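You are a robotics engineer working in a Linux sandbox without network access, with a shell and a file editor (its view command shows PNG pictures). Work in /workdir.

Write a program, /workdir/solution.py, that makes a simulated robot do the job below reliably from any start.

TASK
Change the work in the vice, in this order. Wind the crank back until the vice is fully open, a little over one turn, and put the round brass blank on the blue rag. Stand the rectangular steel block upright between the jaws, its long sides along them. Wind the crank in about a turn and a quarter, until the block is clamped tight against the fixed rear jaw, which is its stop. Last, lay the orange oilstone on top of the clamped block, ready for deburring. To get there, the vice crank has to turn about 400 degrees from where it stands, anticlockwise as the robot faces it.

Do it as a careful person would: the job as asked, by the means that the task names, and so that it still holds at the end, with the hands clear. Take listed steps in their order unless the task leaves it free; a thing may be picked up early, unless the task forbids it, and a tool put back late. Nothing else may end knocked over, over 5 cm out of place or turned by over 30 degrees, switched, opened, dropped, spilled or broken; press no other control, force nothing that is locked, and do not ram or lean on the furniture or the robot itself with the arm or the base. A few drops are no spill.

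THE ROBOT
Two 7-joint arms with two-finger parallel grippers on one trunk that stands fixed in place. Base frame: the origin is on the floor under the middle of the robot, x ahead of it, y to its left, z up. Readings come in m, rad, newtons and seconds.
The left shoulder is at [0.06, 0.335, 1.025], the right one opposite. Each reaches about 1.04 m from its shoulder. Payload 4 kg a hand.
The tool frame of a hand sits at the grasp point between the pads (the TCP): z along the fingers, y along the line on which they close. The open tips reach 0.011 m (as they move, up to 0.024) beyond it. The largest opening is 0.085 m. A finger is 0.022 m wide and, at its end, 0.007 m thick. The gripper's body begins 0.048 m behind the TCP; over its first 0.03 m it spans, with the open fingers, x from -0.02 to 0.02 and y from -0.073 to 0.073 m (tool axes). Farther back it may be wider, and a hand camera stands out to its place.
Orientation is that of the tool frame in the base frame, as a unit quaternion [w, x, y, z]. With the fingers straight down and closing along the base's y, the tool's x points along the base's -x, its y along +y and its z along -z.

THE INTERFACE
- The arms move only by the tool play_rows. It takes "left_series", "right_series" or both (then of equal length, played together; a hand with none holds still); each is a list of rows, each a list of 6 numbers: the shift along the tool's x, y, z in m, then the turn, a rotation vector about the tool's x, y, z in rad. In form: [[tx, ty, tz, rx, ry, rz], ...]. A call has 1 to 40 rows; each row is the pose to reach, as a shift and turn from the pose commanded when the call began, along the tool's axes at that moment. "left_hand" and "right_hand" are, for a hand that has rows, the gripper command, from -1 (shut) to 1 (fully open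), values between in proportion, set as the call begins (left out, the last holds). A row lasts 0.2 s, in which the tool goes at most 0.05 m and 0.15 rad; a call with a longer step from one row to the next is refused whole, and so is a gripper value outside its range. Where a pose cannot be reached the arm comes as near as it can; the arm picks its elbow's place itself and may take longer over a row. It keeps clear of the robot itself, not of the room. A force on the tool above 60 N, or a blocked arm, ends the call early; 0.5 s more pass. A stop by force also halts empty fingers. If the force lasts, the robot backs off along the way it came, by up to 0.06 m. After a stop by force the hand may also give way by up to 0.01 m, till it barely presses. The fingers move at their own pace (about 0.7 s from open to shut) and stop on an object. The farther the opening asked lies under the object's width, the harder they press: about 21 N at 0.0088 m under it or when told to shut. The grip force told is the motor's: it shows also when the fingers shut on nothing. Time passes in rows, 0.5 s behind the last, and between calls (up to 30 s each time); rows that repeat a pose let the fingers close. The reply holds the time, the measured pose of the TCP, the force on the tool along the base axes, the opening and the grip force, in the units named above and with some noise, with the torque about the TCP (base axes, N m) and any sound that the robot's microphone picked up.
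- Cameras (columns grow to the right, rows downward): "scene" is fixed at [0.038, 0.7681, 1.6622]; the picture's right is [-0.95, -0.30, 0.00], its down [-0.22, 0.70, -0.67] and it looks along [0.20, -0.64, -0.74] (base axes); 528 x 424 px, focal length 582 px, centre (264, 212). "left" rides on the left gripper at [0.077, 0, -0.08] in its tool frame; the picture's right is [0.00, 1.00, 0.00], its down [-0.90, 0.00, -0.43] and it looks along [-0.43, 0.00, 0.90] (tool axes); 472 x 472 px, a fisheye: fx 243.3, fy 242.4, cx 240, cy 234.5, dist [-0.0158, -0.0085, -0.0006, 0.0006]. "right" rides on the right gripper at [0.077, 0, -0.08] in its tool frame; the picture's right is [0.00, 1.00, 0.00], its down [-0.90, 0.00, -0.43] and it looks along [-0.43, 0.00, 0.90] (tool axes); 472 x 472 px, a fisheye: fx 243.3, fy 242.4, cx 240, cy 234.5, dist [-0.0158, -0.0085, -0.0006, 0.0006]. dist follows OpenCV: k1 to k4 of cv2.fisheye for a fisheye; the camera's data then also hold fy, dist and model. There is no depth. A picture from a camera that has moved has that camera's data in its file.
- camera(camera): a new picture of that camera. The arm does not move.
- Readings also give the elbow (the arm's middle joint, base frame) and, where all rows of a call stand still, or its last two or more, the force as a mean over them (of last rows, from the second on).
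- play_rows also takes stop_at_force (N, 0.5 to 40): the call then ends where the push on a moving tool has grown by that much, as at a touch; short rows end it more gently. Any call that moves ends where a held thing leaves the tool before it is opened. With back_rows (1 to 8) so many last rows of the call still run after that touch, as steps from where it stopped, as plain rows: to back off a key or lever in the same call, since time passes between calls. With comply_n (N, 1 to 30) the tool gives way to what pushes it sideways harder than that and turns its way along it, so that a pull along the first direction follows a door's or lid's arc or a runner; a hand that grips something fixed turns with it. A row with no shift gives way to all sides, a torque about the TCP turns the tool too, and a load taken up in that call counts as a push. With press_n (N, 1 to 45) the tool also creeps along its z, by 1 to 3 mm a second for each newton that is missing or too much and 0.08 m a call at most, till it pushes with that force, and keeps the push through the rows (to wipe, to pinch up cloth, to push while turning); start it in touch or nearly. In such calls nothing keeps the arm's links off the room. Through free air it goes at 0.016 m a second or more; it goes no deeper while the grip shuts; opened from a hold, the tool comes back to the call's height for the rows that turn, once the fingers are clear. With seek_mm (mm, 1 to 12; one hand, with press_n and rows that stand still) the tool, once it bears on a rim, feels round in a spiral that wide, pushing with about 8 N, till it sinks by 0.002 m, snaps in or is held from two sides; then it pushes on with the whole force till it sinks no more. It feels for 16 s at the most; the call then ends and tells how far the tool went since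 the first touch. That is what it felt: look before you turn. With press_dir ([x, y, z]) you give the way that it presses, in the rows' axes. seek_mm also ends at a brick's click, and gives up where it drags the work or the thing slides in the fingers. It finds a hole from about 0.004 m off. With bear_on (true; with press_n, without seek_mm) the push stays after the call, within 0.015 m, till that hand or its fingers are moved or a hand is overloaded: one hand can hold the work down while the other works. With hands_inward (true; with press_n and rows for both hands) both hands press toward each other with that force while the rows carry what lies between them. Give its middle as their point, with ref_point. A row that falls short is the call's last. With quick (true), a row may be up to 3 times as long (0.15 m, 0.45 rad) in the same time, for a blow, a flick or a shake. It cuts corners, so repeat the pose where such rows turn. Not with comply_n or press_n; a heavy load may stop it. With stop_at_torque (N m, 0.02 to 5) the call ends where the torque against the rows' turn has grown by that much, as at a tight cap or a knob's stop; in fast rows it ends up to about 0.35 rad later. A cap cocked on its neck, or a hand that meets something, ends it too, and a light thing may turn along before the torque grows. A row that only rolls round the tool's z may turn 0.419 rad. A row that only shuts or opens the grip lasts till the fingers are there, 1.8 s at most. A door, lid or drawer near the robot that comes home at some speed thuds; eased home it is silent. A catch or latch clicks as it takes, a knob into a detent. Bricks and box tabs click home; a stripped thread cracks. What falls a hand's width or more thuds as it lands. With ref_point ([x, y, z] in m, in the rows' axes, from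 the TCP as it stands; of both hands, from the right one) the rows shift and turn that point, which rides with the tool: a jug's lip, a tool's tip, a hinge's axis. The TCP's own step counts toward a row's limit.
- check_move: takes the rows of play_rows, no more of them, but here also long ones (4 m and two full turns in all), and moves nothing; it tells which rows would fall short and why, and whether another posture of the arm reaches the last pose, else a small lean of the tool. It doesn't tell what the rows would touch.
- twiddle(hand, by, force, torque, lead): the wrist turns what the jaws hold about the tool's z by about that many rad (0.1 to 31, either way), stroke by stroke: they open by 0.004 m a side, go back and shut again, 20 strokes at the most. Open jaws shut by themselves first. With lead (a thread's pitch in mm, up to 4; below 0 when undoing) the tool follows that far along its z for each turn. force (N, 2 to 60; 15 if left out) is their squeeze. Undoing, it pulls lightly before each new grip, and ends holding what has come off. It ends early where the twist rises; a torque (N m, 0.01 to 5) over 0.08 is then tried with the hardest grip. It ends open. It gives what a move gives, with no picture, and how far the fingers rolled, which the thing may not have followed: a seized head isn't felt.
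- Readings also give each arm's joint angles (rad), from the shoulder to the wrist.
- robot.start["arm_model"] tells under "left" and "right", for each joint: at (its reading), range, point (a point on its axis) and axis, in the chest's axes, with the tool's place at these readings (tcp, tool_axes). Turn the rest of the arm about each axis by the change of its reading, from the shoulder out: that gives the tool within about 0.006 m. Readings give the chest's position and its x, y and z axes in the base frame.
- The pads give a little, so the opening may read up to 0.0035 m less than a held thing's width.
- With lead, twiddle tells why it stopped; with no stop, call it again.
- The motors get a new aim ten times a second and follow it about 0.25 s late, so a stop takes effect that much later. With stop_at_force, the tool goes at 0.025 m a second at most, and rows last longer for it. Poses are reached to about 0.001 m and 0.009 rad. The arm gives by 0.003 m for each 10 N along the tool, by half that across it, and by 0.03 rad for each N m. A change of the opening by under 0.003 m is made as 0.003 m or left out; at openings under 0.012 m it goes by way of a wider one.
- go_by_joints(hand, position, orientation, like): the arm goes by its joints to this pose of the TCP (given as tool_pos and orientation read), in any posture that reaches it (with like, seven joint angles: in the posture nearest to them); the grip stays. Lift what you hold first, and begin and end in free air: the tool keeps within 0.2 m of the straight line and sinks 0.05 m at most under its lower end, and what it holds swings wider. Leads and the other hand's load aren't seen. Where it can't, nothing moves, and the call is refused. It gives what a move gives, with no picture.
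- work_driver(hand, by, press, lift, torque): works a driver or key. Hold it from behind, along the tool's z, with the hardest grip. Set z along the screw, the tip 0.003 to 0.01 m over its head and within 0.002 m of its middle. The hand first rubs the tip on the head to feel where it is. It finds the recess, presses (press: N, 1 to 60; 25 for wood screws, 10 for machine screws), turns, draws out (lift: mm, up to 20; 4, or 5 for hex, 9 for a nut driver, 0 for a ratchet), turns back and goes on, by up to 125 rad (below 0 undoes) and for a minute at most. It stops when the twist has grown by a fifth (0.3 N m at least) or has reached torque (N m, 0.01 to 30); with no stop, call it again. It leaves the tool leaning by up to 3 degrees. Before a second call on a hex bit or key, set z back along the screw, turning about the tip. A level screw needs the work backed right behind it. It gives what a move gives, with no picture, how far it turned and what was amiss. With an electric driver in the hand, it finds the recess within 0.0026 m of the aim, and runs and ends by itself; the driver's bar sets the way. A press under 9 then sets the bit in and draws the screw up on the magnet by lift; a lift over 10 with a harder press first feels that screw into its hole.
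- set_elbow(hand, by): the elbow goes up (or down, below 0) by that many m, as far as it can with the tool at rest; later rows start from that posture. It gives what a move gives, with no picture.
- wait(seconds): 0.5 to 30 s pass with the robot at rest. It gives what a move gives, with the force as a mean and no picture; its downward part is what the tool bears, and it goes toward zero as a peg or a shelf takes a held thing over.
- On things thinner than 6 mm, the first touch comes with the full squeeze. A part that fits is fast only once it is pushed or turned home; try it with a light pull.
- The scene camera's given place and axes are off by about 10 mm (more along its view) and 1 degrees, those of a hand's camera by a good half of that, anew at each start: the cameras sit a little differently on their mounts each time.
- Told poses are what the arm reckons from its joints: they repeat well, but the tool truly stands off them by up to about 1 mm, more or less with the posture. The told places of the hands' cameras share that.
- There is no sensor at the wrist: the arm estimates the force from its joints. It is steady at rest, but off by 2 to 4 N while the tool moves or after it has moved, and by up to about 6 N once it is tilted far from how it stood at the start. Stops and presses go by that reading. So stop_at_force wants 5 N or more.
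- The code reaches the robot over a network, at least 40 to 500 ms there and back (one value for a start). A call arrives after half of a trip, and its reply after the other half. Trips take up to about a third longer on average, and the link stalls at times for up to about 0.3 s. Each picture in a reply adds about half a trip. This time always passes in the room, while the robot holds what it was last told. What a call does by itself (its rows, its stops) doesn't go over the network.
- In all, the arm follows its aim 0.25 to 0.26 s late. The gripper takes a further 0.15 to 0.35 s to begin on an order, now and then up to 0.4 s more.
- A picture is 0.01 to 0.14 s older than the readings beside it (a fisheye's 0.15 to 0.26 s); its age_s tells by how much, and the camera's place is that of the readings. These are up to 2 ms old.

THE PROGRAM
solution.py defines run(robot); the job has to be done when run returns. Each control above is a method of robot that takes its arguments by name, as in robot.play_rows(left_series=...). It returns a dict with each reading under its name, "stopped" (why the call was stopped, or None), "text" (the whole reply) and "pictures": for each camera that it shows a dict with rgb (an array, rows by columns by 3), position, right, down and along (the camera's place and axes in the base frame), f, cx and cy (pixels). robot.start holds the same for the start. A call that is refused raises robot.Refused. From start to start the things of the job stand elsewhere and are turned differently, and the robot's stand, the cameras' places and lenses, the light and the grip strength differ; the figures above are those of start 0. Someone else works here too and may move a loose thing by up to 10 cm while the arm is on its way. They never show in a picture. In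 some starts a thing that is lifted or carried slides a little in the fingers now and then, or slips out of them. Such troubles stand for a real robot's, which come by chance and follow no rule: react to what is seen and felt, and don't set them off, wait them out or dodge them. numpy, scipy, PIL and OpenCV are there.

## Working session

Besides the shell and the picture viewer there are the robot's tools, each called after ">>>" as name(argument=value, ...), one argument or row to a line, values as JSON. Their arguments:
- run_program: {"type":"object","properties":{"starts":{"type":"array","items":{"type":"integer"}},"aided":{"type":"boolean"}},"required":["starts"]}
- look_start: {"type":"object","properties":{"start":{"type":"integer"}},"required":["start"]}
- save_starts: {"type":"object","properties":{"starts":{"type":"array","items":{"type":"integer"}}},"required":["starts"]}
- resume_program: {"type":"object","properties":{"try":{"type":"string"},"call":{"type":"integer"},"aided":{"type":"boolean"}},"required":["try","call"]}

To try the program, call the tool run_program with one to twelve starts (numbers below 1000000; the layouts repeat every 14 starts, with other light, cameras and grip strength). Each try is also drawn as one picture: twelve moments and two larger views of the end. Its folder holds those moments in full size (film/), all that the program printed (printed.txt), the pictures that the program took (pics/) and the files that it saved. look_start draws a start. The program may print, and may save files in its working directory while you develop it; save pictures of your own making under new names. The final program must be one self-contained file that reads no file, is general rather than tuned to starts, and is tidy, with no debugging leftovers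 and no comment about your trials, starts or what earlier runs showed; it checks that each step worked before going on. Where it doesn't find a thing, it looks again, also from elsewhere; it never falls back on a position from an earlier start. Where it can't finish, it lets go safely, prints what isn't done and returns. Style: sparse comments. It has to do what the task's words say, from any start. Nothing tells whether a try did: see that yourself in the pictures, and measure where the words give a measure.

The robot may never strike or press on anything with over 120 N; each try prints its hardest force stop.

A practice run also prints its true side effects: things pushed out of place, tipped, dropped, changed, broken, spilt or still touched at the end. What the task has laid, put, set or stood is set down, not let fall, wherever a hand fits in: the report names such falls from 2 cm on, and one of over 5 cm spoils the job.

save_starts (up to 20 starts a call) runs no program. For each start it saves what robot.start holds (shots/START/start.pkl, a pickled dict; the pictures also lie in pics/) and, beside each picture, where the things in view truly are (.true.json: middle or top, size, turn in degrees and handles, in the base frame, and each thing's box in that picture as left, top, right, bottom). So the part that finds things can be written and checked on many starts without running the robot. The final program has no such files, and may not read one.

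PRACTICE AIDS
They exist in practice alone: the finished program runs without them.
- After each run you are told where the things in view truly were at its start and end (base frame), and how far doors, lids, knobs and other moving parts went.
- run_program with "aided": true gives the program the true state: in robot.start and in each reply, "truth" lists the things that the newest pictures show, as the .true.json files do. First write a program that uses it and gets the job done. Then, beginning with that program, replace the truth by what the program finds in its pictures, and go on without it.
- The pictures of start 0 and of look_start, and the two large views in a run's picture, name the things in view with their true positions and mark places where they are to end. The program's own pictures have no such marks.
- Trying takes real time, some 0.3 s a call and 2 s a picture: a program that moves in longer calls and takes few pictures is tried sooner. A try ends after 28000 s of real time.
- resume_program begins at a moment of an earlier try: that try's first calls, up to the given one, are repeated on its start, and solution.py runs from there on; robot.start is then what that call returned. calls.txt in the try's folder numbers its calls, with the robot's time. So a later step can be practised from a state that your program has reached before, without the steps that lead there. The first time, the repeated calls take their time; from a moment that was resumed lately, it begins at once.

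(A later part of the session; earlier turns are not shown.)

```bash
cd /workdir && cat src/d_planning.py
```

```text
class Scene:
    """What is known of the bench."""

    def __init__(self):
        self.vice = None
        self.crank = TURN_TO_OPEN
        self.things = {}
        self.rag = None

    def furniture(self):
        return [box(self.vice, *corners) for corners in (BENCH,) + FIXTURES] + vice_solids(self.vice, self.crank)

    def solids(self, without=()):
        loose = [thing for name, thing in self.things.items() if name not in without]
        return self.furniture() + loose + ([] if "crank" in without else crank_solids(self.vice, self.crank))

    def crank_grip(self, angle, roll, pitch):
        """The tool holding the crank's handle from above, rolled about it and pitched along it."""
        handle = self.vice @ shift(CRANK_GRIP, 0, CRANK_AXIS) @ turn(x=angle) @ shift(z=CRANK_RADIUS)
        return handle @ turn(x=roll - angle) @ turn(y=pitch) @ DOWN @ shift(z=-CRANK_DEPTH)

    def follow_crank(self, tool):
        """Takes the crank's angle from the tool that holds its handle."""
        _, y, z = apply(inv(self.vice) @ tool, (0, 0, CRANK_DEPTH))
        self.crank += wrap(np.arctan2(-y, z - CRANK_AXIS) - self.crank)


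HOVER, RETREAT, RELEASE = 0.09, 0.07, 0.014
CRANK_HOVER, CRANK_DEPTH = 0.06, 0.007

Stroke = namedtuple("Stroke", "cost roll pitch turn")
Grip = namedtuple("Grip", "cost width opening pose held")
Transfer = namedtuple("Transfer", "hand grip way place")


def grips(thing):
    """Ways to hold the thing, the best first."""
    top = shift(*thing.pose[:3, 3]) @ shift(z=thing.height() / 2)
    level = [k for k in range(3) if abs(thing.pose[2, k]) < 0.55]
    choices = []
    for k, flip, pitch, roll, depth, aside, play in product(
            level, (0, np.pi), np.radians(np.arange(-60, 61, 10)), (0, -0.15, 0.15, -0.3, 0.3),
            (0.032, 0.021, 0.017, 0.013), (0, -0.13, 0.13, -0.26, 0.26), (0.024, 0.012)):
        if thing.size[k] < WIDEST - 0.012 and depth < thing.height():
            cost = (0.6 * (thing.size[k] > 0.06) + 1.0 * (thing.axis not in (None, k)) + 1.2 * abs(pitch) ** 0.7
                    + 6 * abs(roll) + 50 * max(0, 0.024 - depth) + 3 * abs(aside) + 30 * (0.024 - play))
            choices.append((cost, k, flip, pitch, roll, depth, aside, play))
    for cost, k, flip, pitch, roll, depth, aside, play in sorted(choices):
        width, length = thing.size[k], thing.size[level].sum() - thing.size[k]
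        across = turn(z=np.arctan2(thing.pose[1, k], thing.pose[0, k]) - np.pi / 2 + flip)
        pads = top @ across @ shift(aside * length, 0, 0.011 - depth) @ turn(y=pitch)
        tool = DOWN @ shift(z=0.011 - fingertip(width))
        yield Grip(cost, width, min(width + play, WIDEST), pads @ turn(x=roll) @ tool,
                   thing.at(inv(pads @ tool) @ thing.pose))


def within(solids, point, distance):
    return [solid for solid in solids if solid.distance(point) < distance]


def cramp(room, wanted=0.008):
    return np.inf if room < 0.0005 else max(0, 1 - room / wanted) ** 2 * 2


def strain(arm, postures):
    """A cost for postures near a joint's end, or with the upper arm upright or the wrist straight."""
    postures = np.array(postures)
    margin = np.minimum(postures - arm.low, arm.high - postures).min()
    return 2 * max(0, 0.1 - margin) + 3 * max(0, 0.15 - postures[:, 1].min()) + 4 * max(0, 0.45 - postures[:, 5].min())


def carry(grip, place, delay, solids):
    """A way from the grip to just over the place that keeps low, and turns only after that part of it."""
    load = np.vstack([hand_balls(grip.width), placed(grip.held.pose, grip.held.balls())])
    turning = shift(*delay * (place - grip.pose)[:3, 3]) @ grip.pose
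    flat = [grip.pose] + (line(grip.pose, turning, 0.02) if delay else []) + line(turning, place, 0.02)
    balls, rises = np.array([placed(pose, load) for pose in flat]), np.arange(0.02, 0.16, 0.012)
    near = [solid for solid in solids if solid.distance(balls[..., :3]).min() < 0.2]
    index = np.arange(len(flat))
    wanted = np.minimum(0.005 + 0.003 * np.minimum(index, index[::-1]), 0.015)
    needed = np.full(len(flat), np.inf)
    for rise in rises:
        left = np.flatnonzero(np.isinf(needed))
        if len(left):
            free = left[clearance(balls[left] + (0, 0, rise, 0), near) > wanted[left]]
            needed[free] = [flat[k][2, 3] + rise + 0.008 for k in free]
    if np.isinf(needed).any():
        return None
    heights = np.max(needed - 0.015 * np.maximum(np.abs(index - index[:, None]) - 1, 0), axis=1)
    raised = [shift(z=height - pose[2, 3]) @ pose for pose, height in zip(flat, heights)]
    if np.any(clearance(np.array([placed(pose, load) for pose in raised]), near) < 0.7 * wanted):
        return None
    return line(grip.pose, raised[0], 0.015) + raised[1:]


class Planner:
    def __init__(self, body, scene):
        self.body, self.scene = body, scene
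        self.rest = {hand: self.parking(hand) for hand in HANDS}

    def solids(self, hand, without=()):
        """What the hand has to keep clear of once the other one is parked."""
        parked = self.body.arms[other(hand)].posture(self.rest[other(hand)])
        return self.scene.solids(without) + self.body.solids(hand, parked)

    def route(self, hand, goal):
        """Postures through which the arm gets to the goal by its joints, drawn up where it needs room."""
        arm, gap = self.body.arms[hand], self.body.gap(hand)
        solids = self.scene.solids() + self.body.solids(hand, self.body.joints(other(hand)))
        start, end = self.body.joints(hand), arm.posture(goal)
        shoulder = np.eye(7)[1]
        most, best = -0.018, None
        for first, second in sorted(product((0, 0.1, 0.2, 0.35, 0.5), repeat=2), key=sum):
            stops = [start] + [posture - by * shoulder for posture, by in ((start, first), (end, second)) if by] + [end]
            path = np.vstack([np.linspace(a, b, 2 + int(np.abs(b - a)[:6].max() / 0.04 + abs(b - a)[6] / 0.2))
                              for a, b in zip(stops, stops[1:])])
            balls = np.array([arm.balls(posture, gap) for posture in path])
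            room = clearance(balls, solids)
            gone = np.r_[0, np.cumsum(np.linalg.norm(np.diff(balls, axis=0), axis=-1).max(1))]
            wanted = np.minimum(room[0] + 0.3 * gone, room[-1] + 0.3 * (gone[-1] - gone))
            spare = np.min(room - np.minimum(wanted - 0.004, 0.035))
            if spare > most:
                most, best = spare, stops
            if spare >= 0:
                break
        if best is None:
            raise Trouble(f"the {hand} arm has no free way")
        return best

    def parking(self, hand):
        arm, solids = self.body.arms[hand], self.scene.furniture()
        choices = []
        for bearing in np.sign(arm.shoulder[1]) * np.radians(np.arange(0, 91, 15)):
            pose = shift(*arm.shoulder) @ turn(z=bearing) @ shift(0.27, 0, 0.2) @ turn(z=np.pi) @ DOWN
            posture = arm.posture(pose)
            room = clearance(arm.balls(posture, WIDEST), solids)
            away = np.linalg.norm((pose - self.scene.vice)[:2, 3])
            choices.append((3 * min(room, 0.12) + min(away, 0.6) - 0.01 * abs(bearing), pose))
        return max(choices, key=lambda pair: pair[0])[1]

    def viewpoint(self, hand, target, distance, unlike=(), variety=1.0):
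        """A pose from which the hand's camera sees the target well, unlike the given poses."""
        arm, solids, now = self.body.arms[hand], self.solids(hand), self.body.joints(hand)
        sights = [(0, 0)] + list(product((0.3, 0.55), np.radians(np.arange(0, 360, 45))))
        choices = []
        for (lean, side), yaw in product(sights, np.radians(np.arange(0, 360, 30))):
            sight = shift(*target) @ turn(z=side) @ turn(y=lean) @ turn(z=yaw - side) @ DOWN @ shift(z=-distance)
            pose = sight @ turn(y=0.15) @ shift(*-CAMERA_PLACE)
            posture = arm.posture(pose)
            if posture is not None:
                novelty = min([np.linalg.norm(sight[:3, 3] - apply(seen, CAMERA_PLACE)) / distance
                               + 0.3 * min(apart(pose, seen)[1], 1.6) for seen in unlike], default=0)
                cost = lean + 0.08 * np.abs(posture - now).sum() + strain(arm, [posture]) - 2 * variety * novelty
                choices.append((cost, pose, posture))
        for _, pose, posture in sorted(choices, key=lambda choice: choice[0]):
            ray = np.linspace(apply(pose, CAMERA_PLACE), target, 12)[:-3]
            if (clearance(arm.balls(posture, WIDEST), solids) > 0.04
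                    and clearance(np.c_[ray, np.zeros(len(ray))], solids) > 0.01):
                return pose
        return None

    def stroke(self, hand, angle, sense, near=None, from_above=False):
        """The best stroke of the crank from this angle, in a posture near the given one."""
        arm, handle = self.body.arms[hand], self.scene.crank_grip(angle, 0, 0)[:3, 3]
        solids = within(self.solids(hand, ["crank"]), handle, 0.4)
        best = Stroke(np.inf, 0, 0, 0)
        for pitch, roll in product((-0.08, 0.05, 0.2), np.radians(np.arange(-40, 41, 5))):
            worst, last = abs(pitch + 0.08), near
            if from_above and arm.posture(self.scene.crank_grip(angle, roll, pitch) @ shift(z=-CRANK_HOVER)) is None:
                continue
            for by in sense * np.radians(np.arange(0, 51, 10)):
                posture = arm.posture(self.scene.crank_grip(angle + by, roll + by, pitch))
                if posture is None or abs(roll + by) > 0.7 or (last is not None and abs(posture - last)[6] > 1.5):
                    break
                room = clearance(arm.balls(posture, CRANK_OPENING), solids + crank_solids(self.scene.vice, angle + by)[1:])
                worst, last = max(worst, abs(pitch + 0.08) + strain(arm, [posture]) + cramp(room, 0.016)), posture
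                if worst - 1.75 > best.cost:
                    break
                if by:
                    best = min(best, Stroke(worst - 2 * abs(by) + 0.4 * abs(roll + by / 2), roll, pitch, by))
        return best

    def crank_hand(self, hands):
        costs = [max(self.stroke(hand, angle, 1).cost for angle in np.radians(np.arange(0, 360, 45))) for hand in hands]
        if not np.isfinite(min(costs)):
            raise Trouble("neither hand can turn the crank")
        return hands[np.argmin(costs)]

    def transfer(self, hands, name, goals):
        """The best way to bring the thing to one of the goals, which come as (cost, pose)."""
        thing = self.scene.things[name]
        solids = {hand: self.solids(hand, [name]) for hand in hands}
        close = within(self.scene.solids([name]), thing.pose[:3, 3], 0.13)
        least, best = np.inf, None
        for grip in grips(thing):
            if grip.cost + 0.5 > least:
                break
            fingers = np.vstack([hand_balls(grip.width), hand_balls(grip.opening)])
            if grip.cost + 0.5 + cramp(clearance(placed(grip.pose, fingers), close), 0.007) >= least:
                continue
            approach = [grip.pose @ shift(z=-back) for back in (HOVER, 0.06, 0.03, 0.015, 0)]
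            for rank, hand in enumerate(hands):
                arm = self.body.arms[hand]
                over = arm.posture(approach[0])
                if over is None:
                    continue
                room = clearance(np.array([placed(pose, fingers) for pose in approach]), solids[hand])
                cost = (grip.cost + 0.3 * rank + 0.03 * np.abs(over - self.body.joints(hand)).sum()
                        + cramp(room.min(), 0.007)
                        + cramp(min(room[0], clearance(arm.link_balls(over), solids[hand])) - 0.008, 0.02))
                postures = cost + 0.2 < least and arm.track(over, approach)
                for extra, goal in goals if postures else ():
                    place = goal @ inv(grip.held.pose)
                    more, way = self.delivery(arm, postures, grip, place, solids[hand], least - cost - extra)
                    if cost + extra + more < least:
                        least, best = cost + extra + more, Transfer(hand, grip, way, place)
        return best

    def delivery(self, arm, postures, grip, place, solids, budget):
        """What it costs to carry the held thing on to the place, and the way there."""
        there = arm.posture(place) if place[2, 2] < -0.45 else None
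        if there is None:
            return np.inf, None
        cost = 0.05 * np.abs(there - postures[-1]).sum() + strain(arm, postures + [there])
        retreat = [place @ shift(z=-back) for back in (0, 0.02, 0.045, RETREAT)]
        if cost < budget:
            fingers = np.vstack([hand_balls(grip.width), hand_balls(grip.width + RELEASE)])
            cost += cramp(clearance(np.array([placed(pose, fingers) for pose in retreat]), solids).min(), 0.005)
        for delay in (0, 0.4) if cost < budget and arm.track(there, retreat) else ():
            way = carry(grip, place, delay, solids)
            track = way and arm.track(postures[-1], way + retreat)
            if track:
                room = clearance(np.array([arm.link_balls(posture) for posture in track]), solids).min()
                if room > 0.012:
                    climb = max(pose[2, 3] for pose in way) - max(grip.pose[2, 3], place[2, 3])
                    return cost + cramp(room - 0.008, 0.02) + strain(arm, track) + 8 * max(0, climb - 0.07), way
        return np.inf, None
```

```bash
cd /workdir && cat src/e_job.py; cat dev/build.py dev/log.py
```

```text
class Job:
    def __init__(self, robot):
        self.body, self.scene = Body(robot), Scene()
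        self.planner, self.eyes = None, Eyes(self.scene)
        self.hands = list(HANDS)
        self.parked = set()

    # Moving about

    def travel(self, hand, goal):
        arm = self.body.arms[hand]
        stops = self.planner.route(hand, goal)
        legs = [posture for a, b in zip(stops, stops[1:])
                for posture in np.linspace(a, b, 2 + int(np.abs(b - a)[:6].max() / 0.8))[1:]]
        for posture in legs[:-1]:
            self.body.swing(hand, arm.forward(posture)[0], posture)
        self.body.swing(hand, goal, legs[-1])
        self.parked.discard(hand)

    def park(self, hand):
        if hand not in self.parked:
            self.travel(hand, self.planner.rest[hand])
            self.parked.add(hand)

    def use(self, hand):
        """Makes this the working hand, with the other one out of its way."""
        self.park(other(hand))
        self.hands.sort(key=lambda each: each != hand)

    def back_off(self, hand, distance=RETREAT):
        self.body.move(hand, self.body.aim[hand] @ shift(z=-distance), 0.015)

    def reach(self, hand, goal, force=8):
        return self.body.move(hand, goal, 0.005, stop_at_force=force)

    # Looking

    def picture(self, hand):
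        self.body.call("wait", seconds=0.5)
        return self.body.picture(hand)

    def look_at(self, target, distance=0.22, unlike=()):
        for hand in list(self.hands):
            if self.planner.viewpoint(hand, target, distance) is not None:
                self.use(hand)
                self.travel(hand, self.planner.viewpoint(hand, target, distance, [view.tool for view in unlike]))
                self.body.set_gap(hand, WIDEST)
                return [self.body.picture(hand)]
        return []

    def survey(self):
        self.scene.vice = self.eyes.spot_vice([View(picture, camera, self.body)
                                               for camera, picture in self.body.state["pictures"].items()])
        self.planner = Planner(self.body, self.scene)
        views = []
        middle = apply(self.scene.vice, (-0.04, 0, 0.04))
        for hand in sorted(HANDS, key=lambda each: -np.linalg.norm(self.body.arms[each].shoulder - middle)):
            self.use(hand)
            own = []
            for distance in (0.24, 0.2, 0.22, 0.2, 0.22):
                pose = self.planner.viewpoint(hand, middle, distance, [view.tool for view in own], 2.0)
                if pose is not None:
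                    self.travel(hand, pose)
                    own.append(self.picture(hand))
            if len(own) < 3:
                self.hands.remove(hand)
            views += own
        self.eyes.measure_vice(views)
        for x, y in ((0.16, 0.03), (0.33, 0.0), (0.04, 0.22)):
            views += self.look_at(apply(self.scene.vice, (x, y, 0)), 0.28)
        self.eyes.take_stock(views)

    def locate(self, name):
        views = self.look_at(self.scene.things[name].pose[:3, 3])
        if not self.eyes.find(name, views):
            raise Trouble(f"the {name} is not to be seen")

    # The crank

    def next_stroke(self, hand, sense, near=None, from_above=False):
        """A stroke of the crank from where it stands, and the tool's pose at its beginning."""
        stroke = self.planner.stroke(hand, self.scene.crank, sense, near, from_above)
        if not stroke.turn:
            raise Trouble("the crank is out of reach")
        return stroke.turn, self.scene.crank_grip(self.scene.crank, stroke.roll, stroke.pitch)

    def stroke(self, hand, by, force):
        """Turns the crank, with the hand rolling along; false if it would go no farther."""
        axis, count = self.scene.vice @ shift(z=CRANK_AXIS), int(np.ceil(abs(by) / 0.06))
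        start = inv(axis) @ self.body.pose(hand)
        arc = [axis @ turn(x=by * part / count) @ start for part in range(1, count + 1)]
        self.body.follow(hand, arc, stop_at_force=force)
        self.scene.follow_crank(self.body.pose(hand))
        return not self.body.state["stopped"]

    def wind(self, goal, force):
        """Winds toward the goal, stroke by stroke, till the crank will go no farther."""
        hand = self.planner.crank_hand(self.hands)
        self.use(hand)
        sense = np.sign(goal - self.scene.crank)
        by, grip = self.next_stroke(hand, sense, from_above=True)
        self.travel(hand, grip @ shift(z=-CRANK_HOVER))
        self.body.set_gap(hand, CRANK_OPENING)
        if not self.reach(hand, grip):
            raise Trouble("the crank is in the way")
        while sense * (self.scene.crank - goal) < 0.9:
            if abs(self.body.set_gap(hand, 0) - CRANK_THICKNESS) > 0.005:
                raise Trouble("the handle is not in the fingers")
            free = self.stroke(hand, by, force)
            self.body.set_gap(hand, CRANK_OPENING)
            if not free:
                break
            by, grip = self.next_stroke(hand, sense, self.body.joints(hand))
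            self.body.move(hand, grip)
        self.body.move(hand, self.next_stroke(hand, -sense, self.body.joints(hand), True)[1])
        self.back_off(hand, CRANK_HOVER)

    # Loose things

    def places(self, name):
        """Where the thing may be set down, as (cost, pose)."""
        vice, things = self.scene.vice, self.scene.things
        if name == "blank":
            middle = np.r_[self.scene.rag.mean(0), vice[2, 3] + 0.003 + things[name].height() / 2]
            posture = things[name].pose.copy()
            posture[:3, 3] = 0
            return [(0, shift(*middle) @ turn(z=yaw) @ posture) for yaw in np.radians(np.arange(0, 360, 30))]
        if name == "block":
            middle = vice @ shift(z=BED + BLOCK[2] / 2) @ turn(z=np.pi / 2)
            return [(0, middle @ turn(z=yaw) @ turn(x=roll)) for yaw, roll in product((0, np.pi), repeat=2)]
        middle = shift(z=(BLOCK[2] + STONE[2]) / 2) @ things["block"].pose
        return [(0, middle @ turn(z=yaw) @ turn(x=roll)) for yaw, roll in product((0, np.pi), repeat=2)]

    def in_place(self, name):
        pose = self.scene.things[name].pose
        return any(np.linalg.norm(pose[:3, 3] - place[:3, 3]) < (0.06 if name == "blank" else 0.012)
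                   for _, place in self.places(name))

    def hover(self, name):
        """Brings a hand over the thing, where it has just been seen to be."""
        for _ in range(5):
            plan = self.planner.transfer(self.hands, name, self.places(name))
            if plan is None:
                raise Trouble(f"the {name} is out of reach")
            distance, angle = apart(self.body.pose(plan.hand), plan.grip.pose @ shift(z=-HOVER))
            if _ and distance < 0.012 and angle < 0.12:
                return plan
            self.use(plan.hand)
            self.travel(plan.hand, plan.grip.pose @ shift(z=-HOVER))
            self.body.set_gap(plan.hand, WIDEST)
            if not self.eyes.find(name, [self.body.picture(plan.hand)]):
                self.locate(name)
        raise Trouble(f"the {name} does not keep still")

    def holds(self, plan):
        return abs(self.body.gap(plan.hand) - plan.grip.width) < 0.005

    def pick_and_place(self, name):
        plan = self.hover(name)
        hand = plan.hand
        self.body.move(hand, plan.grip.pose @ shift(z=-HOVER))
        self.body.set_gap(hand, plan.grip.opening)
        if self.reach(hand, plan.grip.pose) and self.eyes.confirm(name, self.picture(hand)):
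            self.body.set_gap(hand, 0)
            if self.holds(plan) and self.body.follow(hand, plan.way) and self.holds(plan):
                self.eyes.confirm(name, self.picture(hand))
                self.body.trim(hand, plan.way[-1])
                self.reach(hand, shift(z=0.008) @ plan.place, TOUCH[name]) and self.body.move(
                    hand, shift(z=-0.006) @ plan.place, 0.0015, stop_at_force=TOUCH[name])
            self.scene.things[name] = plan.grip.held.at(self.body.pose(hand) @ plan.grip.held.pose)
            self.body.set_gap(hand, plan.grip.width + RELEASE)
        self.back_off(hand)

    def bring(self, name):
        for _ in range(6):
            self.pick_and_place(name)
            self.locate(name)
            if self.in_place(name):
                return
        raise Trouble(f"the {name} would not stay in its place")

    def run(self):
        self.survey()
        self.wind(0, 22)
        if abs(self.scene.crank) > 0.15:
            raise Trouble('not open')
        self.bring("blank")
        self.bring("block")
        self.wind(TURN_TO_CLAMP, 22)
        self.locate("block")
        self.bring("stone")
        for hand in HANDS:
            self.park(hand)


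TOUCH = {"blank": 7, "block": 12, "stone": 6}


def run(robot):
    Job(robot).run()
import sys, glob
parts = sorted(glob.glob('/workdir/src/*.py')) + ['/workdir/dev/%s.py' % a for a in sys.argv[1:] if not a.endswith('.py')]
out = next((a for a in sys.argv[1:] if a.endswith('.py')), '/workdir/solution.py')
open(out, 'w').write(''.join(open(p).read() for p in parts))


# ---------------------------------------------------------------- dev: logging
import pickle
import time
import traceback
TRUE = globals().get("TRUE", {})
LOG = open("log.txt", "w")
SHOTS = [0]


def note(*words):
    print(*words, file=LOG, flush=True)


def absorb(reply):
    for t in reply.get("truth") or []:
        old = TRUE.get(t["name"])
        if old and "centre" in t and "moves" not in t and "offcut" not in t["name"] and np.linalg.norm(np.subtract(old["centre"], t["centre"])) > 0.003:
            note("   truth:", t["name"], old["centre"], old.get("yaw"), "->", t["centre"], t.get("yaw"), t.get("tilt"))
        TRUE[t["name"]] = t


_call, _init, _view = Body.call, Body.__init__, View.__init__


def call(self, control, **arguments):
    self.count += 1
    reply = _call(self, control, **arguments)
    absorb(reply)
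    hand = arguments.get("hand") or next((h for h in HANDS if h + "_series" in arguments), None)
    brief = {k: (len(v) if k.endswith("series") else round(v, 2) if isinstance(v, float) else v) for k, v in arguments.items() if k not in ("like", "position", "orientation", "hand")}
    extra = [l for l in reply["text"].split("\n") if not l.startswith(("left_", "right_", "chest", "clock", "truth", "left joints", "right joints", "stopped"))] if control != "camera" else ""
    note(self.count, self.state["clock"], control, brief, *(("p", self.state[hand + "_tool_pos"], "F", self.state[hand + "_wrist_force"], "gap", self.gap(hand)) if hand else ()),
         "crank %s" % TRUE.get("vice crank", {}).get("now") if TRUE else "", (reply["stopped"] or "")[:70], str(extra)[:200] if extra else "")
    return reply


def init(self, robot):
    self.count = 0
    absorb(robot.start)
    _init(self, robot)


def view(self, picture, camera, body):
    _view(self, picture, camera, body)
    stack = [f.name for f in traceback.extract_stack() if f.name not in ("view", "picture", "wrapped", "<listcomp>", "<module>", "run")]
    pickle.dump(dict(pic=picture, cam=camera, tool=self.tool, gap=self.gap, truth=dict(TRUE), tag=stack[-4:], call=body.count), open("shot%03d.pkl" % SHOTS[0], "wb"))
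    note("   shot", SHOTS[0], camera, stack[-3:])
    SHOTS[0] += 1


Body.call, Body.__init__, View.__init__ = call, init, view


def trace(cls, names):
    for name in names:
        def wrapped(self, *a, _f=getattr(cls, name), _n=name, **k):
            t = time.process_time()
            label = [x if isinstance(x, (str, int)) else round(x, 2) for x in a if isinstance(x, (str, int, float))]
            if cls is Job:
                note(">", _n, *label)
            try:
                out = _f(self, *a, **k)
            except Trouble as e:
                note("!", _n, e)
                raise
            t = time.process_time() - t
            if _n == "transfer" and out:
                note("   plan", out.hand, out.grip.width, "open", round(out.grip.opening, 3), "tilt", np.round(np.degrees(np.arccos([-out.grip.pose[2, 2] * .99999, -out.place[2, 2] * .99999]))),
                     "dz", round(out.grip.pose[2, 3] - self.scene.things[a[1]].pose[2, 3], 4), "way", len(out.way), "cost %.2f" % out.grip.cost, "%.1fs" % t)
            elif _n == "crank_hand":
                note("   crank", out, "%.1fs" % t)
            elif _n == "stroke":
                note("   angle %.1f" % np.degrees(self.scene.crank), "tool z", (self.body.pose(a[0])[:3, 2] @ self.scene.vice[:3, :3]).round(2))
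            elif cls is not Job and t > 1.5:
                note("   slow", _n, "%.1fs" % t)
            return out
        setattr(cls, name, wrapped)


trace(Job, [n for n in ("survey", "locate", "wind", "stroke", "hover", "pick_and_place", "bring", "park") if hasattr(Job, n)])
trace(Planner, ["transfer", "crank_hand", "route", "viewpoint"])
```

View /workdir/start0/pics/000_scene.png

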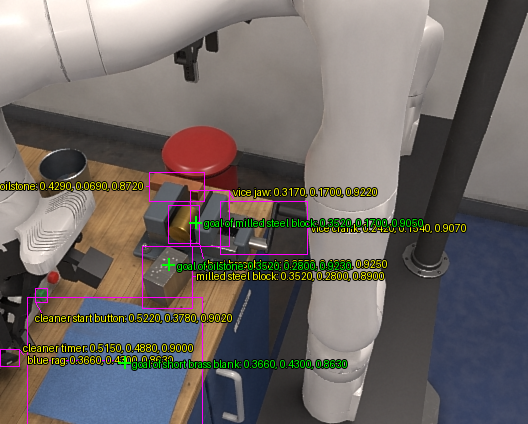

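```bash
cd /workdir && ls runs runs/011_start14 | head -60; cat runs/011_start14/printed.txt | head -30; cut -c1-230 runs/011_start14/log.txt | grep -v '   shot' | sed -n '1,60p'
```

```text
runs:
002_start4
003_start4
004_start4
005_start4
006_start3
007_start2
007_start7
008_start2
009_start11
009_start7
010_start2
010_start7
011_start14
011_start15
011_start17
011_start18
011_start19
011_start20
011_start22
011_start23
011_start24
011_start25
011_start26
011_start27

runs/011_start14:
calls.txt
film
film.png
log.txt
pics
printed.txt
shot000.pkl
shot001.pkl
shot002.pkl
shot003.pkl
shot004.pkl
shot005.pkl
shot006.pkl
shot007.pkl
shot008.pkl
shot009.pkl
shot010.pkl
shot011.pkl
shot012.pkl
shot013.pkl
shot014.pkl
shot015.pkl
shot016.pkl
shot017.pkl
shot018.pkl
shot019.pkl
shot020.pkl
shot021.pkl
shot022.pkl
shot023.pkl
shot024.pkl
shot025.pkl
shot026.pkl
> survey
> park left
1 1.1 go_by_joints {} p [0.354, 0.3962, 1.208] F [-0.1, -0.3, -0.8] gap 0.0853 crank 399.6  
2 6.1 go_by_joints {} p [0.24, 0.5558, 1.2164] F [0.1, 0.0, -0.3] gap 0.0853 crank 399.6  
3 11.1 go_by_joints {} p [0.0598, 0.6053, 1.225] F [0.0, -0.2, -0.5] gap 0.0853 crank 399.6  
4 13.7 go_by_joints {} p [0.3674, 0.1379, 1.0492] F [-0.9, 1.0, 0.2] gap 0.0853 crank 399.6  
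5 14.8 wait {'seconds': 0.5} crank 399.6  
6 14.8 camera {'camera': 'right'} crank 399.6  
7 18.9 go_by_joints {} p [0.2978, 0.1789, 1.0261] F [-1.2, 0.9, -0.3] gap 0.0853 crank 399.6  
8 20.0 wait {'seconds': 0.5} crank 399.6  
9 20.0 camera {'camera': 'right'} crank 399.6  
10 24.0 go_by_joints {} p [0.3098, 0.0931, 1.0047] F [-0.8, 1.9, -1.2] gap 0.0853 crank 399.6  
11 27.8 go_by_joints {} p [0.3265, 0.068, 1.0468] F [-0.3, 1.7, -0.8] gap 0.0853 crank 399.6  
12 28.8 go_by_joints {} p [0.3265, 0.0684, 1.0018] F [-1.4, 1.3, 0.4] gap 0.0853 crank 399.6  
13 29.9 wait {'seconds': 0.5} crank 399.6  
14 29.9 camera {'camera': 'right'} crank 399.6  
15 32.6 go_by_joints {} p [0.2715, 0.0826, 0.9996] F [-0.6, 0.6, -0.6] gap 0.0853 crank 399.6  
16 35.0 go_by_joints {} p [0.2564, 0.1373, 1.0594] F [-1.1, 0.0, 1.1] gap 0.0853 crank 399.6  
17 36.0 go_by_joints {} p [0.2561, 0.1376, 1.0083] F [-1.8, 1.0, 1.0] gap 0.0853 crank 399.6  
18 37.1 wait {'seconds': 0.5} crank 399.6  
19 37.1 camera {'camera': 'right'} crank 399.6  
20 42.2 go_by_joints {} p [0.2558, 0.1623, 1.0333] F [-2.7, 1.0, -0.7] gap 0.0853 crank 399.6  
21 43.3 wait {'seconds': 0.5} crank 399.6  
22 43.3 camera {'camera': 'right'} crank 399.6  
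> park right
23 46.0 go_by_joints {} p [0.4339, -0.0671, 1.1024] F [-1.3, 1.7, 1.2] gap 0.0853 crank 399.6  
24 48.5 go_by_joints {} p [0.4314, -0.3157, 1.1676] F [-0.5, 1.3, 0.6] gap 0.0853 crank 399.6  
25 51.0 go_by_joints {} p [0.2975, -0.4685, 1.2246] F [-0.3, 0.7, -0.5] gap 0.0853 crank 399.6  
26 52.5 go_by_joints {} p [0.0545, 0.561, 1.2752] F [-0.1, 1.3, -0.5] gap 0.0853 crank 399.6  
27 55.6 go_by_joints {} p [0.2338, 0.5537, 1.2071] F [-1.0, 0.1, 0.1] gap 0.0853 crank 399.6  
28 58.7 go_by_joints {} p [0.368, 0.4101, 1.1302] F [-0.5, 0.6, 1.0] gap 0.0853 crank 399.6  
29 61.7 go_by_joints {} p [0.3674, 0.2023, 1.049] F [-1.2, 1.5, 0.0] gap 0.0853 crank 399.6  
30 62.8 wait {'seconds': 0.5} crank 399.6  
31 62.8 camera {'camera': 'left'} crank 399.6  
32 65.0 go_by_joints {} p [0.3345, 0.1488, 1.0043] F [0.0, 1.8, 0.9] gap 0.0853 crank 399.6  
33 66.9 go_by_joints {} p [0.3054, 0.075, 0.9848] F [-0.1, 2.0, 0.7] gap 0.0853 crank 399.6  
34 68.0 wait {'seconds': 0.5} crank 399.6  
35 68.0 camera {'camera': 'left'} crank 399.6  
36 75.7 go_by_joints {} p [0.3342, 0.1708, 1.0428] F [-0.4, 1.9, -0.3] gap 0.0853 crank 399.6  
37 76.8 wait {'seconds': 0.5} crank 399.6  
38 76.8 camera {'camera': 'left'} crank 399.6  
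39 82.5 go_by_joints {} p [0.2915, 0.138, 1.0206] F [-0.4, 1.0, 0.5] gap 0.0853 crank 399.6  
40 83.6 wait {'seconds': 0.5} crank 399.6  
41 83.6 camera {'camera': 'left'} crank 399.6  
42 87.0 go_by_joints {} p [0.3437, 0.1902, 1.039] F [-2.8, -1.3, 0.2] gap 0.0853 crank 399.6  
43 88.1 wait {'seconds': 0.5} crank 399.6  
44 88.1 camera {'camera': 'left'} crank 399.6  
> park right
45 91.1 go_by_joints {} p [0.4801, 0.1445, 1.0496] F [-1.4, 0.9, 0.7] gap 0.0853 crank 399.6  
46 91.9 play_rows {'left_series': 1, 'left_hand': 1.0} p [0.48, 0.1448, 1.0498] F [-1.3, 0.8, 0.9] gap 0.0853 crank 399.6  
47 91.9 camera {'camera': 'left'} crank 399.6  
> park right
48 96.7 go_by_joints {} p [0.6176, 0.1703, 1.0493] F [-1.4, -0.8, -0.8] gap 0.0853 crank 399.6  
49 97.5 play_rows {'left_series': 1, 'left_hand': 1.0} p [0.6175, 0.1702, 1.0496] F [-1.5, -0.8, -0.6] gap 0.0853 crank 399.6  
50 97.5 camera {'camera': 'left'} crank 399.6  
> park right
51 104.2 go_by_joints {} p [0.4197, 0.3346, 1.0852] F [0.8, 0.5, -0.1] gap 0.0853 crank 399.6  
52 105.2 go_by_joints {} p [0.4244, 0.3341, 1.0491] F [0.5, 0.6, 1.4] gap 0.0853 crank 399.6  
53 106.0 play_rows {'left_series': 1, 'left_hand': 1.0} p [0.4244, 0.3346, 1.0489] F [0.5, 1.2, 0.7] gap 0.0853 crank 399.6  
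54 106.0 camera {'camera': 'left'} crank 399.6  
```

```bash
cd /workdir && cat dev/data.py dev/t_eyes.py dev/mock.py dev/aided.py; cat shots/100/pics/*scene*.true.json | head -c 3500
```

```text
import pickle, glob, sys, types, numpy as np, cv2, os
sys.path.insert(0, '/workdir/dev')
def module(*extra):
    src = ''.join(open(p).read() for p in sorted(glob.glob('/workdir/src/*.py')))
    f = '/tmp/sol%d.py' % os.getpid(); open(f, 'w').write(src)
    G = types.ModuleType('sol'); exec(compile(src, f, 'exec'), G.__dict__); return G
def shots(run): return [pickle.load(open(f, 'rb')) for f in sorted(glob.glob(f'{run}/shot*.pkl'))]
RUNS = sorted(glob.glob('/workdir/runs/010_*') + glob.glob('/workdir/runs/011_*'))
def true_vice(G, truth):
    j = truth['vice jaws']; return G.shift(j['top'][0], j['top'][1], 0.86) @ G.turn(z=np.radians(j['yaw'] + 90))
class FakeBody:
    def __init__(s): s.mounts = {c: np.zeros(6) for c in ('left', 'right', 'scene')}
    def pose(s, h): return s.tool
    def gap(s, h): return s.g
def views_of(G, run, body=None):
    body = body or FakeBody(); out = []
    for s in shots(run):
        body.tool, body.g = s['tool'], s['gap']; v = G.View(s['pic'], s['cam'], body); v.shot = s; out.append(v)
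    return out, body
def draw(G, v, solids, others=(), zoom=2, crop=None, mask=False, col=(255, 0, 0), im=None):
    if im is None:
        im = v.rgb.copy()
        if mask: im[v.clear < 0.5] += (0, 60, 0)
        im = cv2.resize(im.clip(0, 255).astype(np.uint8), None, fx=zoom, fy=zoom, interpolation=cv2.INTER_CUBIC)
    if solids:
        for p in (v.project(v.outline(solids, others)[0]) + 0.5) * zoom - 0.5:
            if np.abs(p).max() < 5000: cv2.circle(im, (int(round(p[0])), int(round(p[1]))), 1, col, -1)
    return im if crop is None else im[int(crop[0] * zoom):int(crop[1] * zoom), int(crop[2] * zoom):int(crop[3] * zoom)]
def tile(ims, cols, out='/workdir/dev/s.png'):
    h = max(i.shape[0] for i in ims); w = max(i.shape[1] for i in ims)
    ims = [cv2.copyMakeBorder(i, 0, h - i.shape[0], 0, w - i.shape[1], 0) for i in ims]
    while len(ims) % cols: ims.append(np.zeros_like(ims[0]))
    cv2.imwrite(out, np.vstack([np.hstack(ims[r:r + cols]) for r in range(0, len(ims), cols)])[..., ::-1])
NAMES = {"blank": "short brass blank", "block": "milled steel block", "stone": "oilstone", "tin": "scrap tin"}
def true_solid(G, truth, name):
    t = truth.get(NAMES[name])
    if t is None: return None
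    pose = G.shift(*t["centre"]) @ G.turn(z=np.radians(t["yaw"]))
    return G.Solid(pose, *{"blank": (G.BLANK, 1), "tin": (G.TIN, 2), "block": (G.BLOCK,), "stone": (G.STONE,)}[name])
def calibrated(G, r):
    V, body = views_of(G, r); m, F = pickle.load(open('/workdir/dev/mounts.pkl', 'rb'))[r]
    for h in G.HANDS: body.mounts[h][:] = m[h]
    return V, body, F
def crank_of(v): return np.radians(v.shot['truth']['vice crank']['now'])
from data import *
import time
G=module(); part=int(sys.argv[1]); rng=np.random.default_rng(part)
for r in RUNS[part::2]:
    V,body=views_of(G,r); T=true_vice(G,V[3].shot['truth']); W=[v for v in V[3:] if v.shot['tag'][-1]=='survey']
    sc=G.Scene(); sc.vice=G.shift(*rng.uniform(-.03,.03,3))@T@G.turn(z=rng.uniform(-.04,.04)); eyes=G.Eyes(sc); t=time.time()
    hands=eyes.measure_vice(W); E=G.inv(T)@sc.vice; o=[r[-7:],len(hands),(E[:3,3]*1e3).round(1),'%.2f %.0fs'%(np.degrees(G.heading(E)),time.time()-t)]
    t=time.time(); eyes.read_crank(W); o+=['crank %.1f %.2f %.0fs'%(np.degrees(sc.crank)-399.6,eyes.debug,time.time()-t)]
    e=[]
    for k in range(0,10,2): sc.crank=G.TURN_TO_OPEN; ok=eyes.read_crank(W[k:k+2]); e.append('%.0f(%.2f)'%(np.degrees(sc.crank)-399.6,eyes.debug))
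    o+=e; sc.crank=G.TURN_TO_OPEN
    sc.things={n:s for n in NAMES if (s:=true_solid(G,V[15].shot['truth'],n))}
    eyes.find_rag(V[13:16]); o+=['rag',((sc.rag-V[15].shot['truth']['blue rag']['centre'])*1e3).round(),'%.3f'%eyes.debug]
    print(*o); o=['    ']
    for a,b in zip(V,V[1:]):
        if a.shot['tag'][-1]=='pick_and_place' and b.shot['tag'][-1]=='pick_and_place':
            n=min(('blank','block','stone'),key=lambda n:np.linalg.norm(b.tool[:3,3]-b.shot['truth'][NAMES[n]]['centre']))
            sa,sb=(true_solid(G,v.shot['truth'],n) for v in (a,b)); h=sa.at(G.inv(a.tool)@sa.pose); h.pose[1,3]=0
            m=eyes.in_hand(n,b,h); w=b.tool@m.pose; o+=[n,(G.apply(G.inv(b.tool),w[:3,3])*1e3-G.apply(G.inv(b.tool),sb.pose[:3,3])*1e3).round(1),'t%.0f/%d'%(np.degrees(np.arccos(min(1,abs(w[2,2])))),b.shot['truth'][NAMES[n]]['tilt']),np.round(eyes.debug,2)]
            if n=='blank': sc.things['blank']=sb; o+=[eyes.rag_around(sb.pose[:3,3],[b]),np.round(eyes.debug,2)]
    print(*o,flush=True)
"""kinematic stand-in for the robot, for trying the planner"""
import sys, os, pickle, copy, time, traceback, numpy as np
sys.path.insert(0, '/workdir/dev')
from truth import things
from scipy.spatial.transform import Rotation as Rot
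class Mock:
    class Refused(Exception): pass
    def __init__(s, G, n, moved=None):
        s.G = G; s.start = pickle.load(open(f'/workdir/shots/{n}/start.pkl', 'rb')); s.th = things(n)
        s.th.setdefault('scrap tin', None)
        j = s.th['vice jaws']; s.vice = G.shift(j['top'][0], j['top'][1], 0.86) @ G.turn(z=np.radians(j['yaw'] + 90))
        if s.th['scrap tin'] is None: s.th['scrap tin'] = dict(name='scrap tin', centre=list(G.apply(s.vice, (0.278, -0.05, 0.03))), yaw=0, tilt=0)
        if moved: moved(s)
        s.start['truth'] = copy.deepcopy(list(s.th.values())); s.st = {k: v for k, v in s.start.items() if k not in ('truth', 'pictures')}
        ch = G.shift(*s.st['chest position']); s.arms = {h: G.Arm(s.st['arm_model'][h], ch) for h in G.HANDS}
        s.q = {h: np.array(s.st[h + '_joint angles']) for h in G.HANDS}; s.held = None; s.crank = np.radians(399.6); s.oncrank = False
        s.worst = {}
    def rep(s, stopped=None):
        for h in s.q:
            P = s.arms[h].forward(s.q[h])[0]; x, y, z, w = Rot.from_matrix(P[:3, :3]).as_quat()
            s.st.update({h + '_tool_pos': P[:3, 3].round(4).tolist(), h + '_orientation': [w, x, y, z], h + '_joint angles': s.q[h].tolist()})
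            if s.held and s.held[0] == h:
                T = P @ s.held[2]; s.th[s.held[1]].update(centre=T[:3, 3].round(4).tolist(), yaw=round(np.degrees(s.G.heading(T)), 1))
        return {**s.st, 'stopped': stopped, 'text': '', 'truth': copy.deepcopy(list(s.th.values()))}
    def wait(s, seconds): return s.rep()
    def camera(s, camera): return {**s.rep(), 'pictures': {camera: None}}
    def go_by_joints(s, hand, position, orientation, like):
        w, x, y, z = orientation; P = s.G.shift(*position); P[:3, :3] = Rot.from_quat([x, y, z, w]).as_matrix()
        s.q[hand] = s.arms[hand].converge(np.array(like), P); return s.rep()
    def play_rows(s, **a):
        G = s.G; h = 'left' if 'left_series' in a else 'right'; arm = s.arms[h]; P0 = arm.forward(s.q[h])[0]
        if h + '_hand' in a:
            gap = 0.0425 * (1 + a[h + '_hand']); s.held = None; s.oncrank = False
            if gap < 0.005:
                for n, w in (('short brass blank', 0.05), ('milled steel block', 0.04), ('oilstone', 0.028)):
                    T = G.shift(*s.th[n]['centre']) @ G.turn(z=np.radians(s.th[n]['yaw']))
                    if np.linalg.norm(T[:3, 3] - P0[:3, 3]) < 0.045:
                        gap = 0.07 if 'block' in n and abs(T[:3, 0] @ P0[:3, 1]) > 0.7 else w; s.held = h, n, G.inv(P0) @ T
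                if not s.held: gap = 0.0195; s.oncrank = True
            s.st[h + '_finger_gap'] = gap
        last = P0; assert 1 <= len(a[h + '_series']) <= 40
        for r in a[h + '_series']:
            P = P0 @ G.nudge(r); d, an = G.apart(last, P); assert d < 0.05 and an < 0.15, (d, an)
            if s.oncrank:
                s.crank += G.rotvec(P @ G.inv(last)) @ s.vice[:3, 0]
                if s.crank < 0 or s.crank > np.radians(440): s.crank = np.clip(s.crank, 0, np.radians(440)); return s.rep('force')
            q = arm.converge(s.q[h], P); last = P
            if q is None or np.any(q < arm.low - 0.04) or np.any(q > arm.high + 0.04): print('   LIMIT', h, None if q is None else q.round(2)); return s.rep()
            s.q[h] = q
        return s.rep()
def load():
    import types
    os.makedirs('/tmp/mock%d' % os.getpid(), exist_ok=True); os.chdir('/tmp/mock%d' % os.getpid())
    os.system('python3 /workdir/dev/build.py aided log sol.py')
    G = types.ModuleType('sol'); exec(compile(open('sol.py').read(), os.getcwd() + '/sol.py', 'exec'), G.__dict__); return G
if __name__ == '__main__':
    for n in map(int, sys.argv[1:]):
        G = load(); t = time.time()
        try: G.run(Mock(G, n))
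        except Exception: traceback.print_exc(limit=-3)
        print('==', n, '%.0fs' % (time.time() - t), os.getcwd()); sys.stdout.flush()
        os.system("grep -E 'plan|crank (left|right)|slow|^!' log.txt | uniq -w 48; grep -c shot log.txt; grep -c go_by log.txt")


# ---------------------------------------------------------------- dev: perception from the truth
TRUE = {}
NAMES = {"blank": "short brass blank", "block": "milled steel block", "stone": "oilstone", "tin": "scrap tin"}


def true_solid(name):
    t = TRUE[NAMES[name]]
    pose = shift(*t["centre"]) @ turn(z=np.radians(t["yaw"]))
    if name == "blank":
        return Solid(pose, BLANK, 1)
    if name == "tin":
        return Solid(pose, TIN, 2)
    if t["tilt"] > 10:
        print("TILTED", t)
    return Solid(pose, BLOCK if name == "block" else STONE)


class Eyes:
    def __init__(self, scene):
        self.scene = scene

    def spot_vice(self, views):
        j = TRUE["vice jaws"]
        return shift(j["top"][0], j["top"][1], 0.86) @ turn(z=np.radians(j["yaw"] + 90))

    def measure_vice(self, views):
        pass

    def take_stock(self, views):
        for name in NAMES:
            self.find(name, views)
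        self.scene.rag = np.array(TRUE["blue rag"]["corners"])[:, :2]

    def find(self, name, views):
        if NAMES[name] not in TRUE:
            return False
        self.scene.things[name] = true_solid(name)
        return True

    def confirm(self, name, view):
        return True
{"time_s": 0.0, "things": [{"name": "vice crank", "centre": [0.316, -0.027, 0.907], "handles": [[0.253, -0.001, 0.939]], "moves": "turns", "axis": [0.71, -0.71, 0.0], "pivot": [0.33, -0.018, 0.888], "now": 399.6, "shut_open": [0.0, 3312.0], "box": [200, 204, 306, 265]}, {"name": "short brass blank", "centre": [0.423, -0.079, 0.925], "size": [0.04, 0.04, 0.05], "yaw": 135.0, "tilt": 90, "foot_top_z": [0.901, 0.948], "box": [299, 228, 334, 261]}, {"name": "blue rag", "centre": [0.598, 0.081, 0.863], "corners": [[0.612, -0.059, 0.864], [0.738, 0.091, 0.863], [0.587, 0.221, 0.863], [0.461, 0.066, 0.866]], "top_z": 0.871, "own_corners": [[0.587, 0.221, 0.863], [0.461, 0.066, 0.866], [0.612, -0.059, 0.864], [0.738, 0.091, 0.863]], "lies_open": 1.0, "box": [323, 164, 457, 256]}, {"name": "milled steel block", "centre": [0.591, -0.177, 0.89], "size": [0.07, 0.04, 0.06], "yaw": -33.0, "tilt": 0, "foot_top_z": [0.86, 0.92], "box": [402, 269, 460, 326]}, {"name": "vice jaws", "top": [0.404, -0.093, 0.905], "size": [0.08, 0.046], "yaw": -135.0}, {"name": "oilstone", "centre": [0.434, -0.248, 0.872], "size": [0.1, 0.028, 0.024], "yaw": -40.0, "tilt": 0, "foot_top_z": [0.86, 0.884], "box": [306, 324, 375, 377]}, {"name": "vice jaw", "centre": [0.38, -0.069, 0.922], "moves": "slides", "axis": [0.71, -0.71, 0.0], "now": 0.0056, "shut_open": [-0.002, 0.046], "box": [267, 218, 315, 270]}, {"name": "cleaner stop button", "centre": [0.647, -0.091, 0.902], "handles": [[0.643, -0.087, 0.902]], "moves": "slides",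 "axis": [0.71, -0.71, 0.0], "now": -0.0, "shut_open": [0.0, 0.004], "box": [442, 245, 451, 257]}, {"name": "cleaner start button", "centre": [0.671, -0.066, 0.902], "handles": [[0.668, -0.062, 0.902]], "moves": "slides", "axis": [0.71, -0.71, 0.0], "now": -0.0, "shut_open": [0.0, 0.004], "box": [451, 234, 460, 244]}, {"name": "gauge lever", "centre": [0.768, 0.259, 1.157], "handles": [[0.745, 0.275, 1.176]], "moves": "turns", "axis": [-0.71, -0.71, 0.0], "pivot": [0.816, 0.229, 1.12], "now": 0.0, "shut_open": [0.0, 70.0], "box": [453, 0, 508, 53]}, {"name": "cleaner timer", "centre": [0.745, 0.016, 0.9], "handles": [[0.74, 0.021, 0.9]], "moves": "turns", "axis": [0.71, -0.71, 0.0], "pivot": [0.754, 0.007, 0.9], "now": -45.0, "shut_open": [-45.0, 45.0], "box": [468, 198, 475, 214]}, {"name": "cleaner lid", "centre": [0.795, -0.101, 1.031], "handles": [[0.746, -0.053, 1.065]], "moves": "turns", "axis": [0.71, 0.71, 0.0], "pivot": [0.873, -0.179, 1.03], "now": -0.0, "shut_open": [0.0, 104.0], "box": [470, 136, 528, 230]}, {"name": "cleaner power switch", "centre": [0.78, 0.049, 0.898], "handles": [[0.773, 0.056, 0.894]], "moves": "turns", "axis": [0.71, 0.71, 0.0], "pivot": [0.788, 0.041, 0.902], "now": -22.0, "shut_open": [-22.0, 22.0]}, {"name": "gauge on button", "centre": [0.809, 0.269, 1.093], "handles": [[0.805, 0.273, 1.093]], "moves": "slides", "axis": [0.71, -0.71, 0.0], "now": -0.0, "shut_open": [0.0, 0.004], "box": [481, 46, 488, 55]}, {"name": "gauge probe", "centre": [0.845, 0.258, 1.055], "moves": "slides", "axis": [0.0, 0.0, -1.0], "now": 0.0, "shut_open": [0.0, 0.105], "box": [482, 73, 507, 96]}, {"name": "ultrasonic cleaner", "centre": [0.799, -0.106, 0.944], "size": [0.24, 0.224, 0.169], "yaw": -135.0, "tilt": 0, "foot_top_z": [0.86, 1.029], "box": [443,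 208, 528, 317]}]}
```

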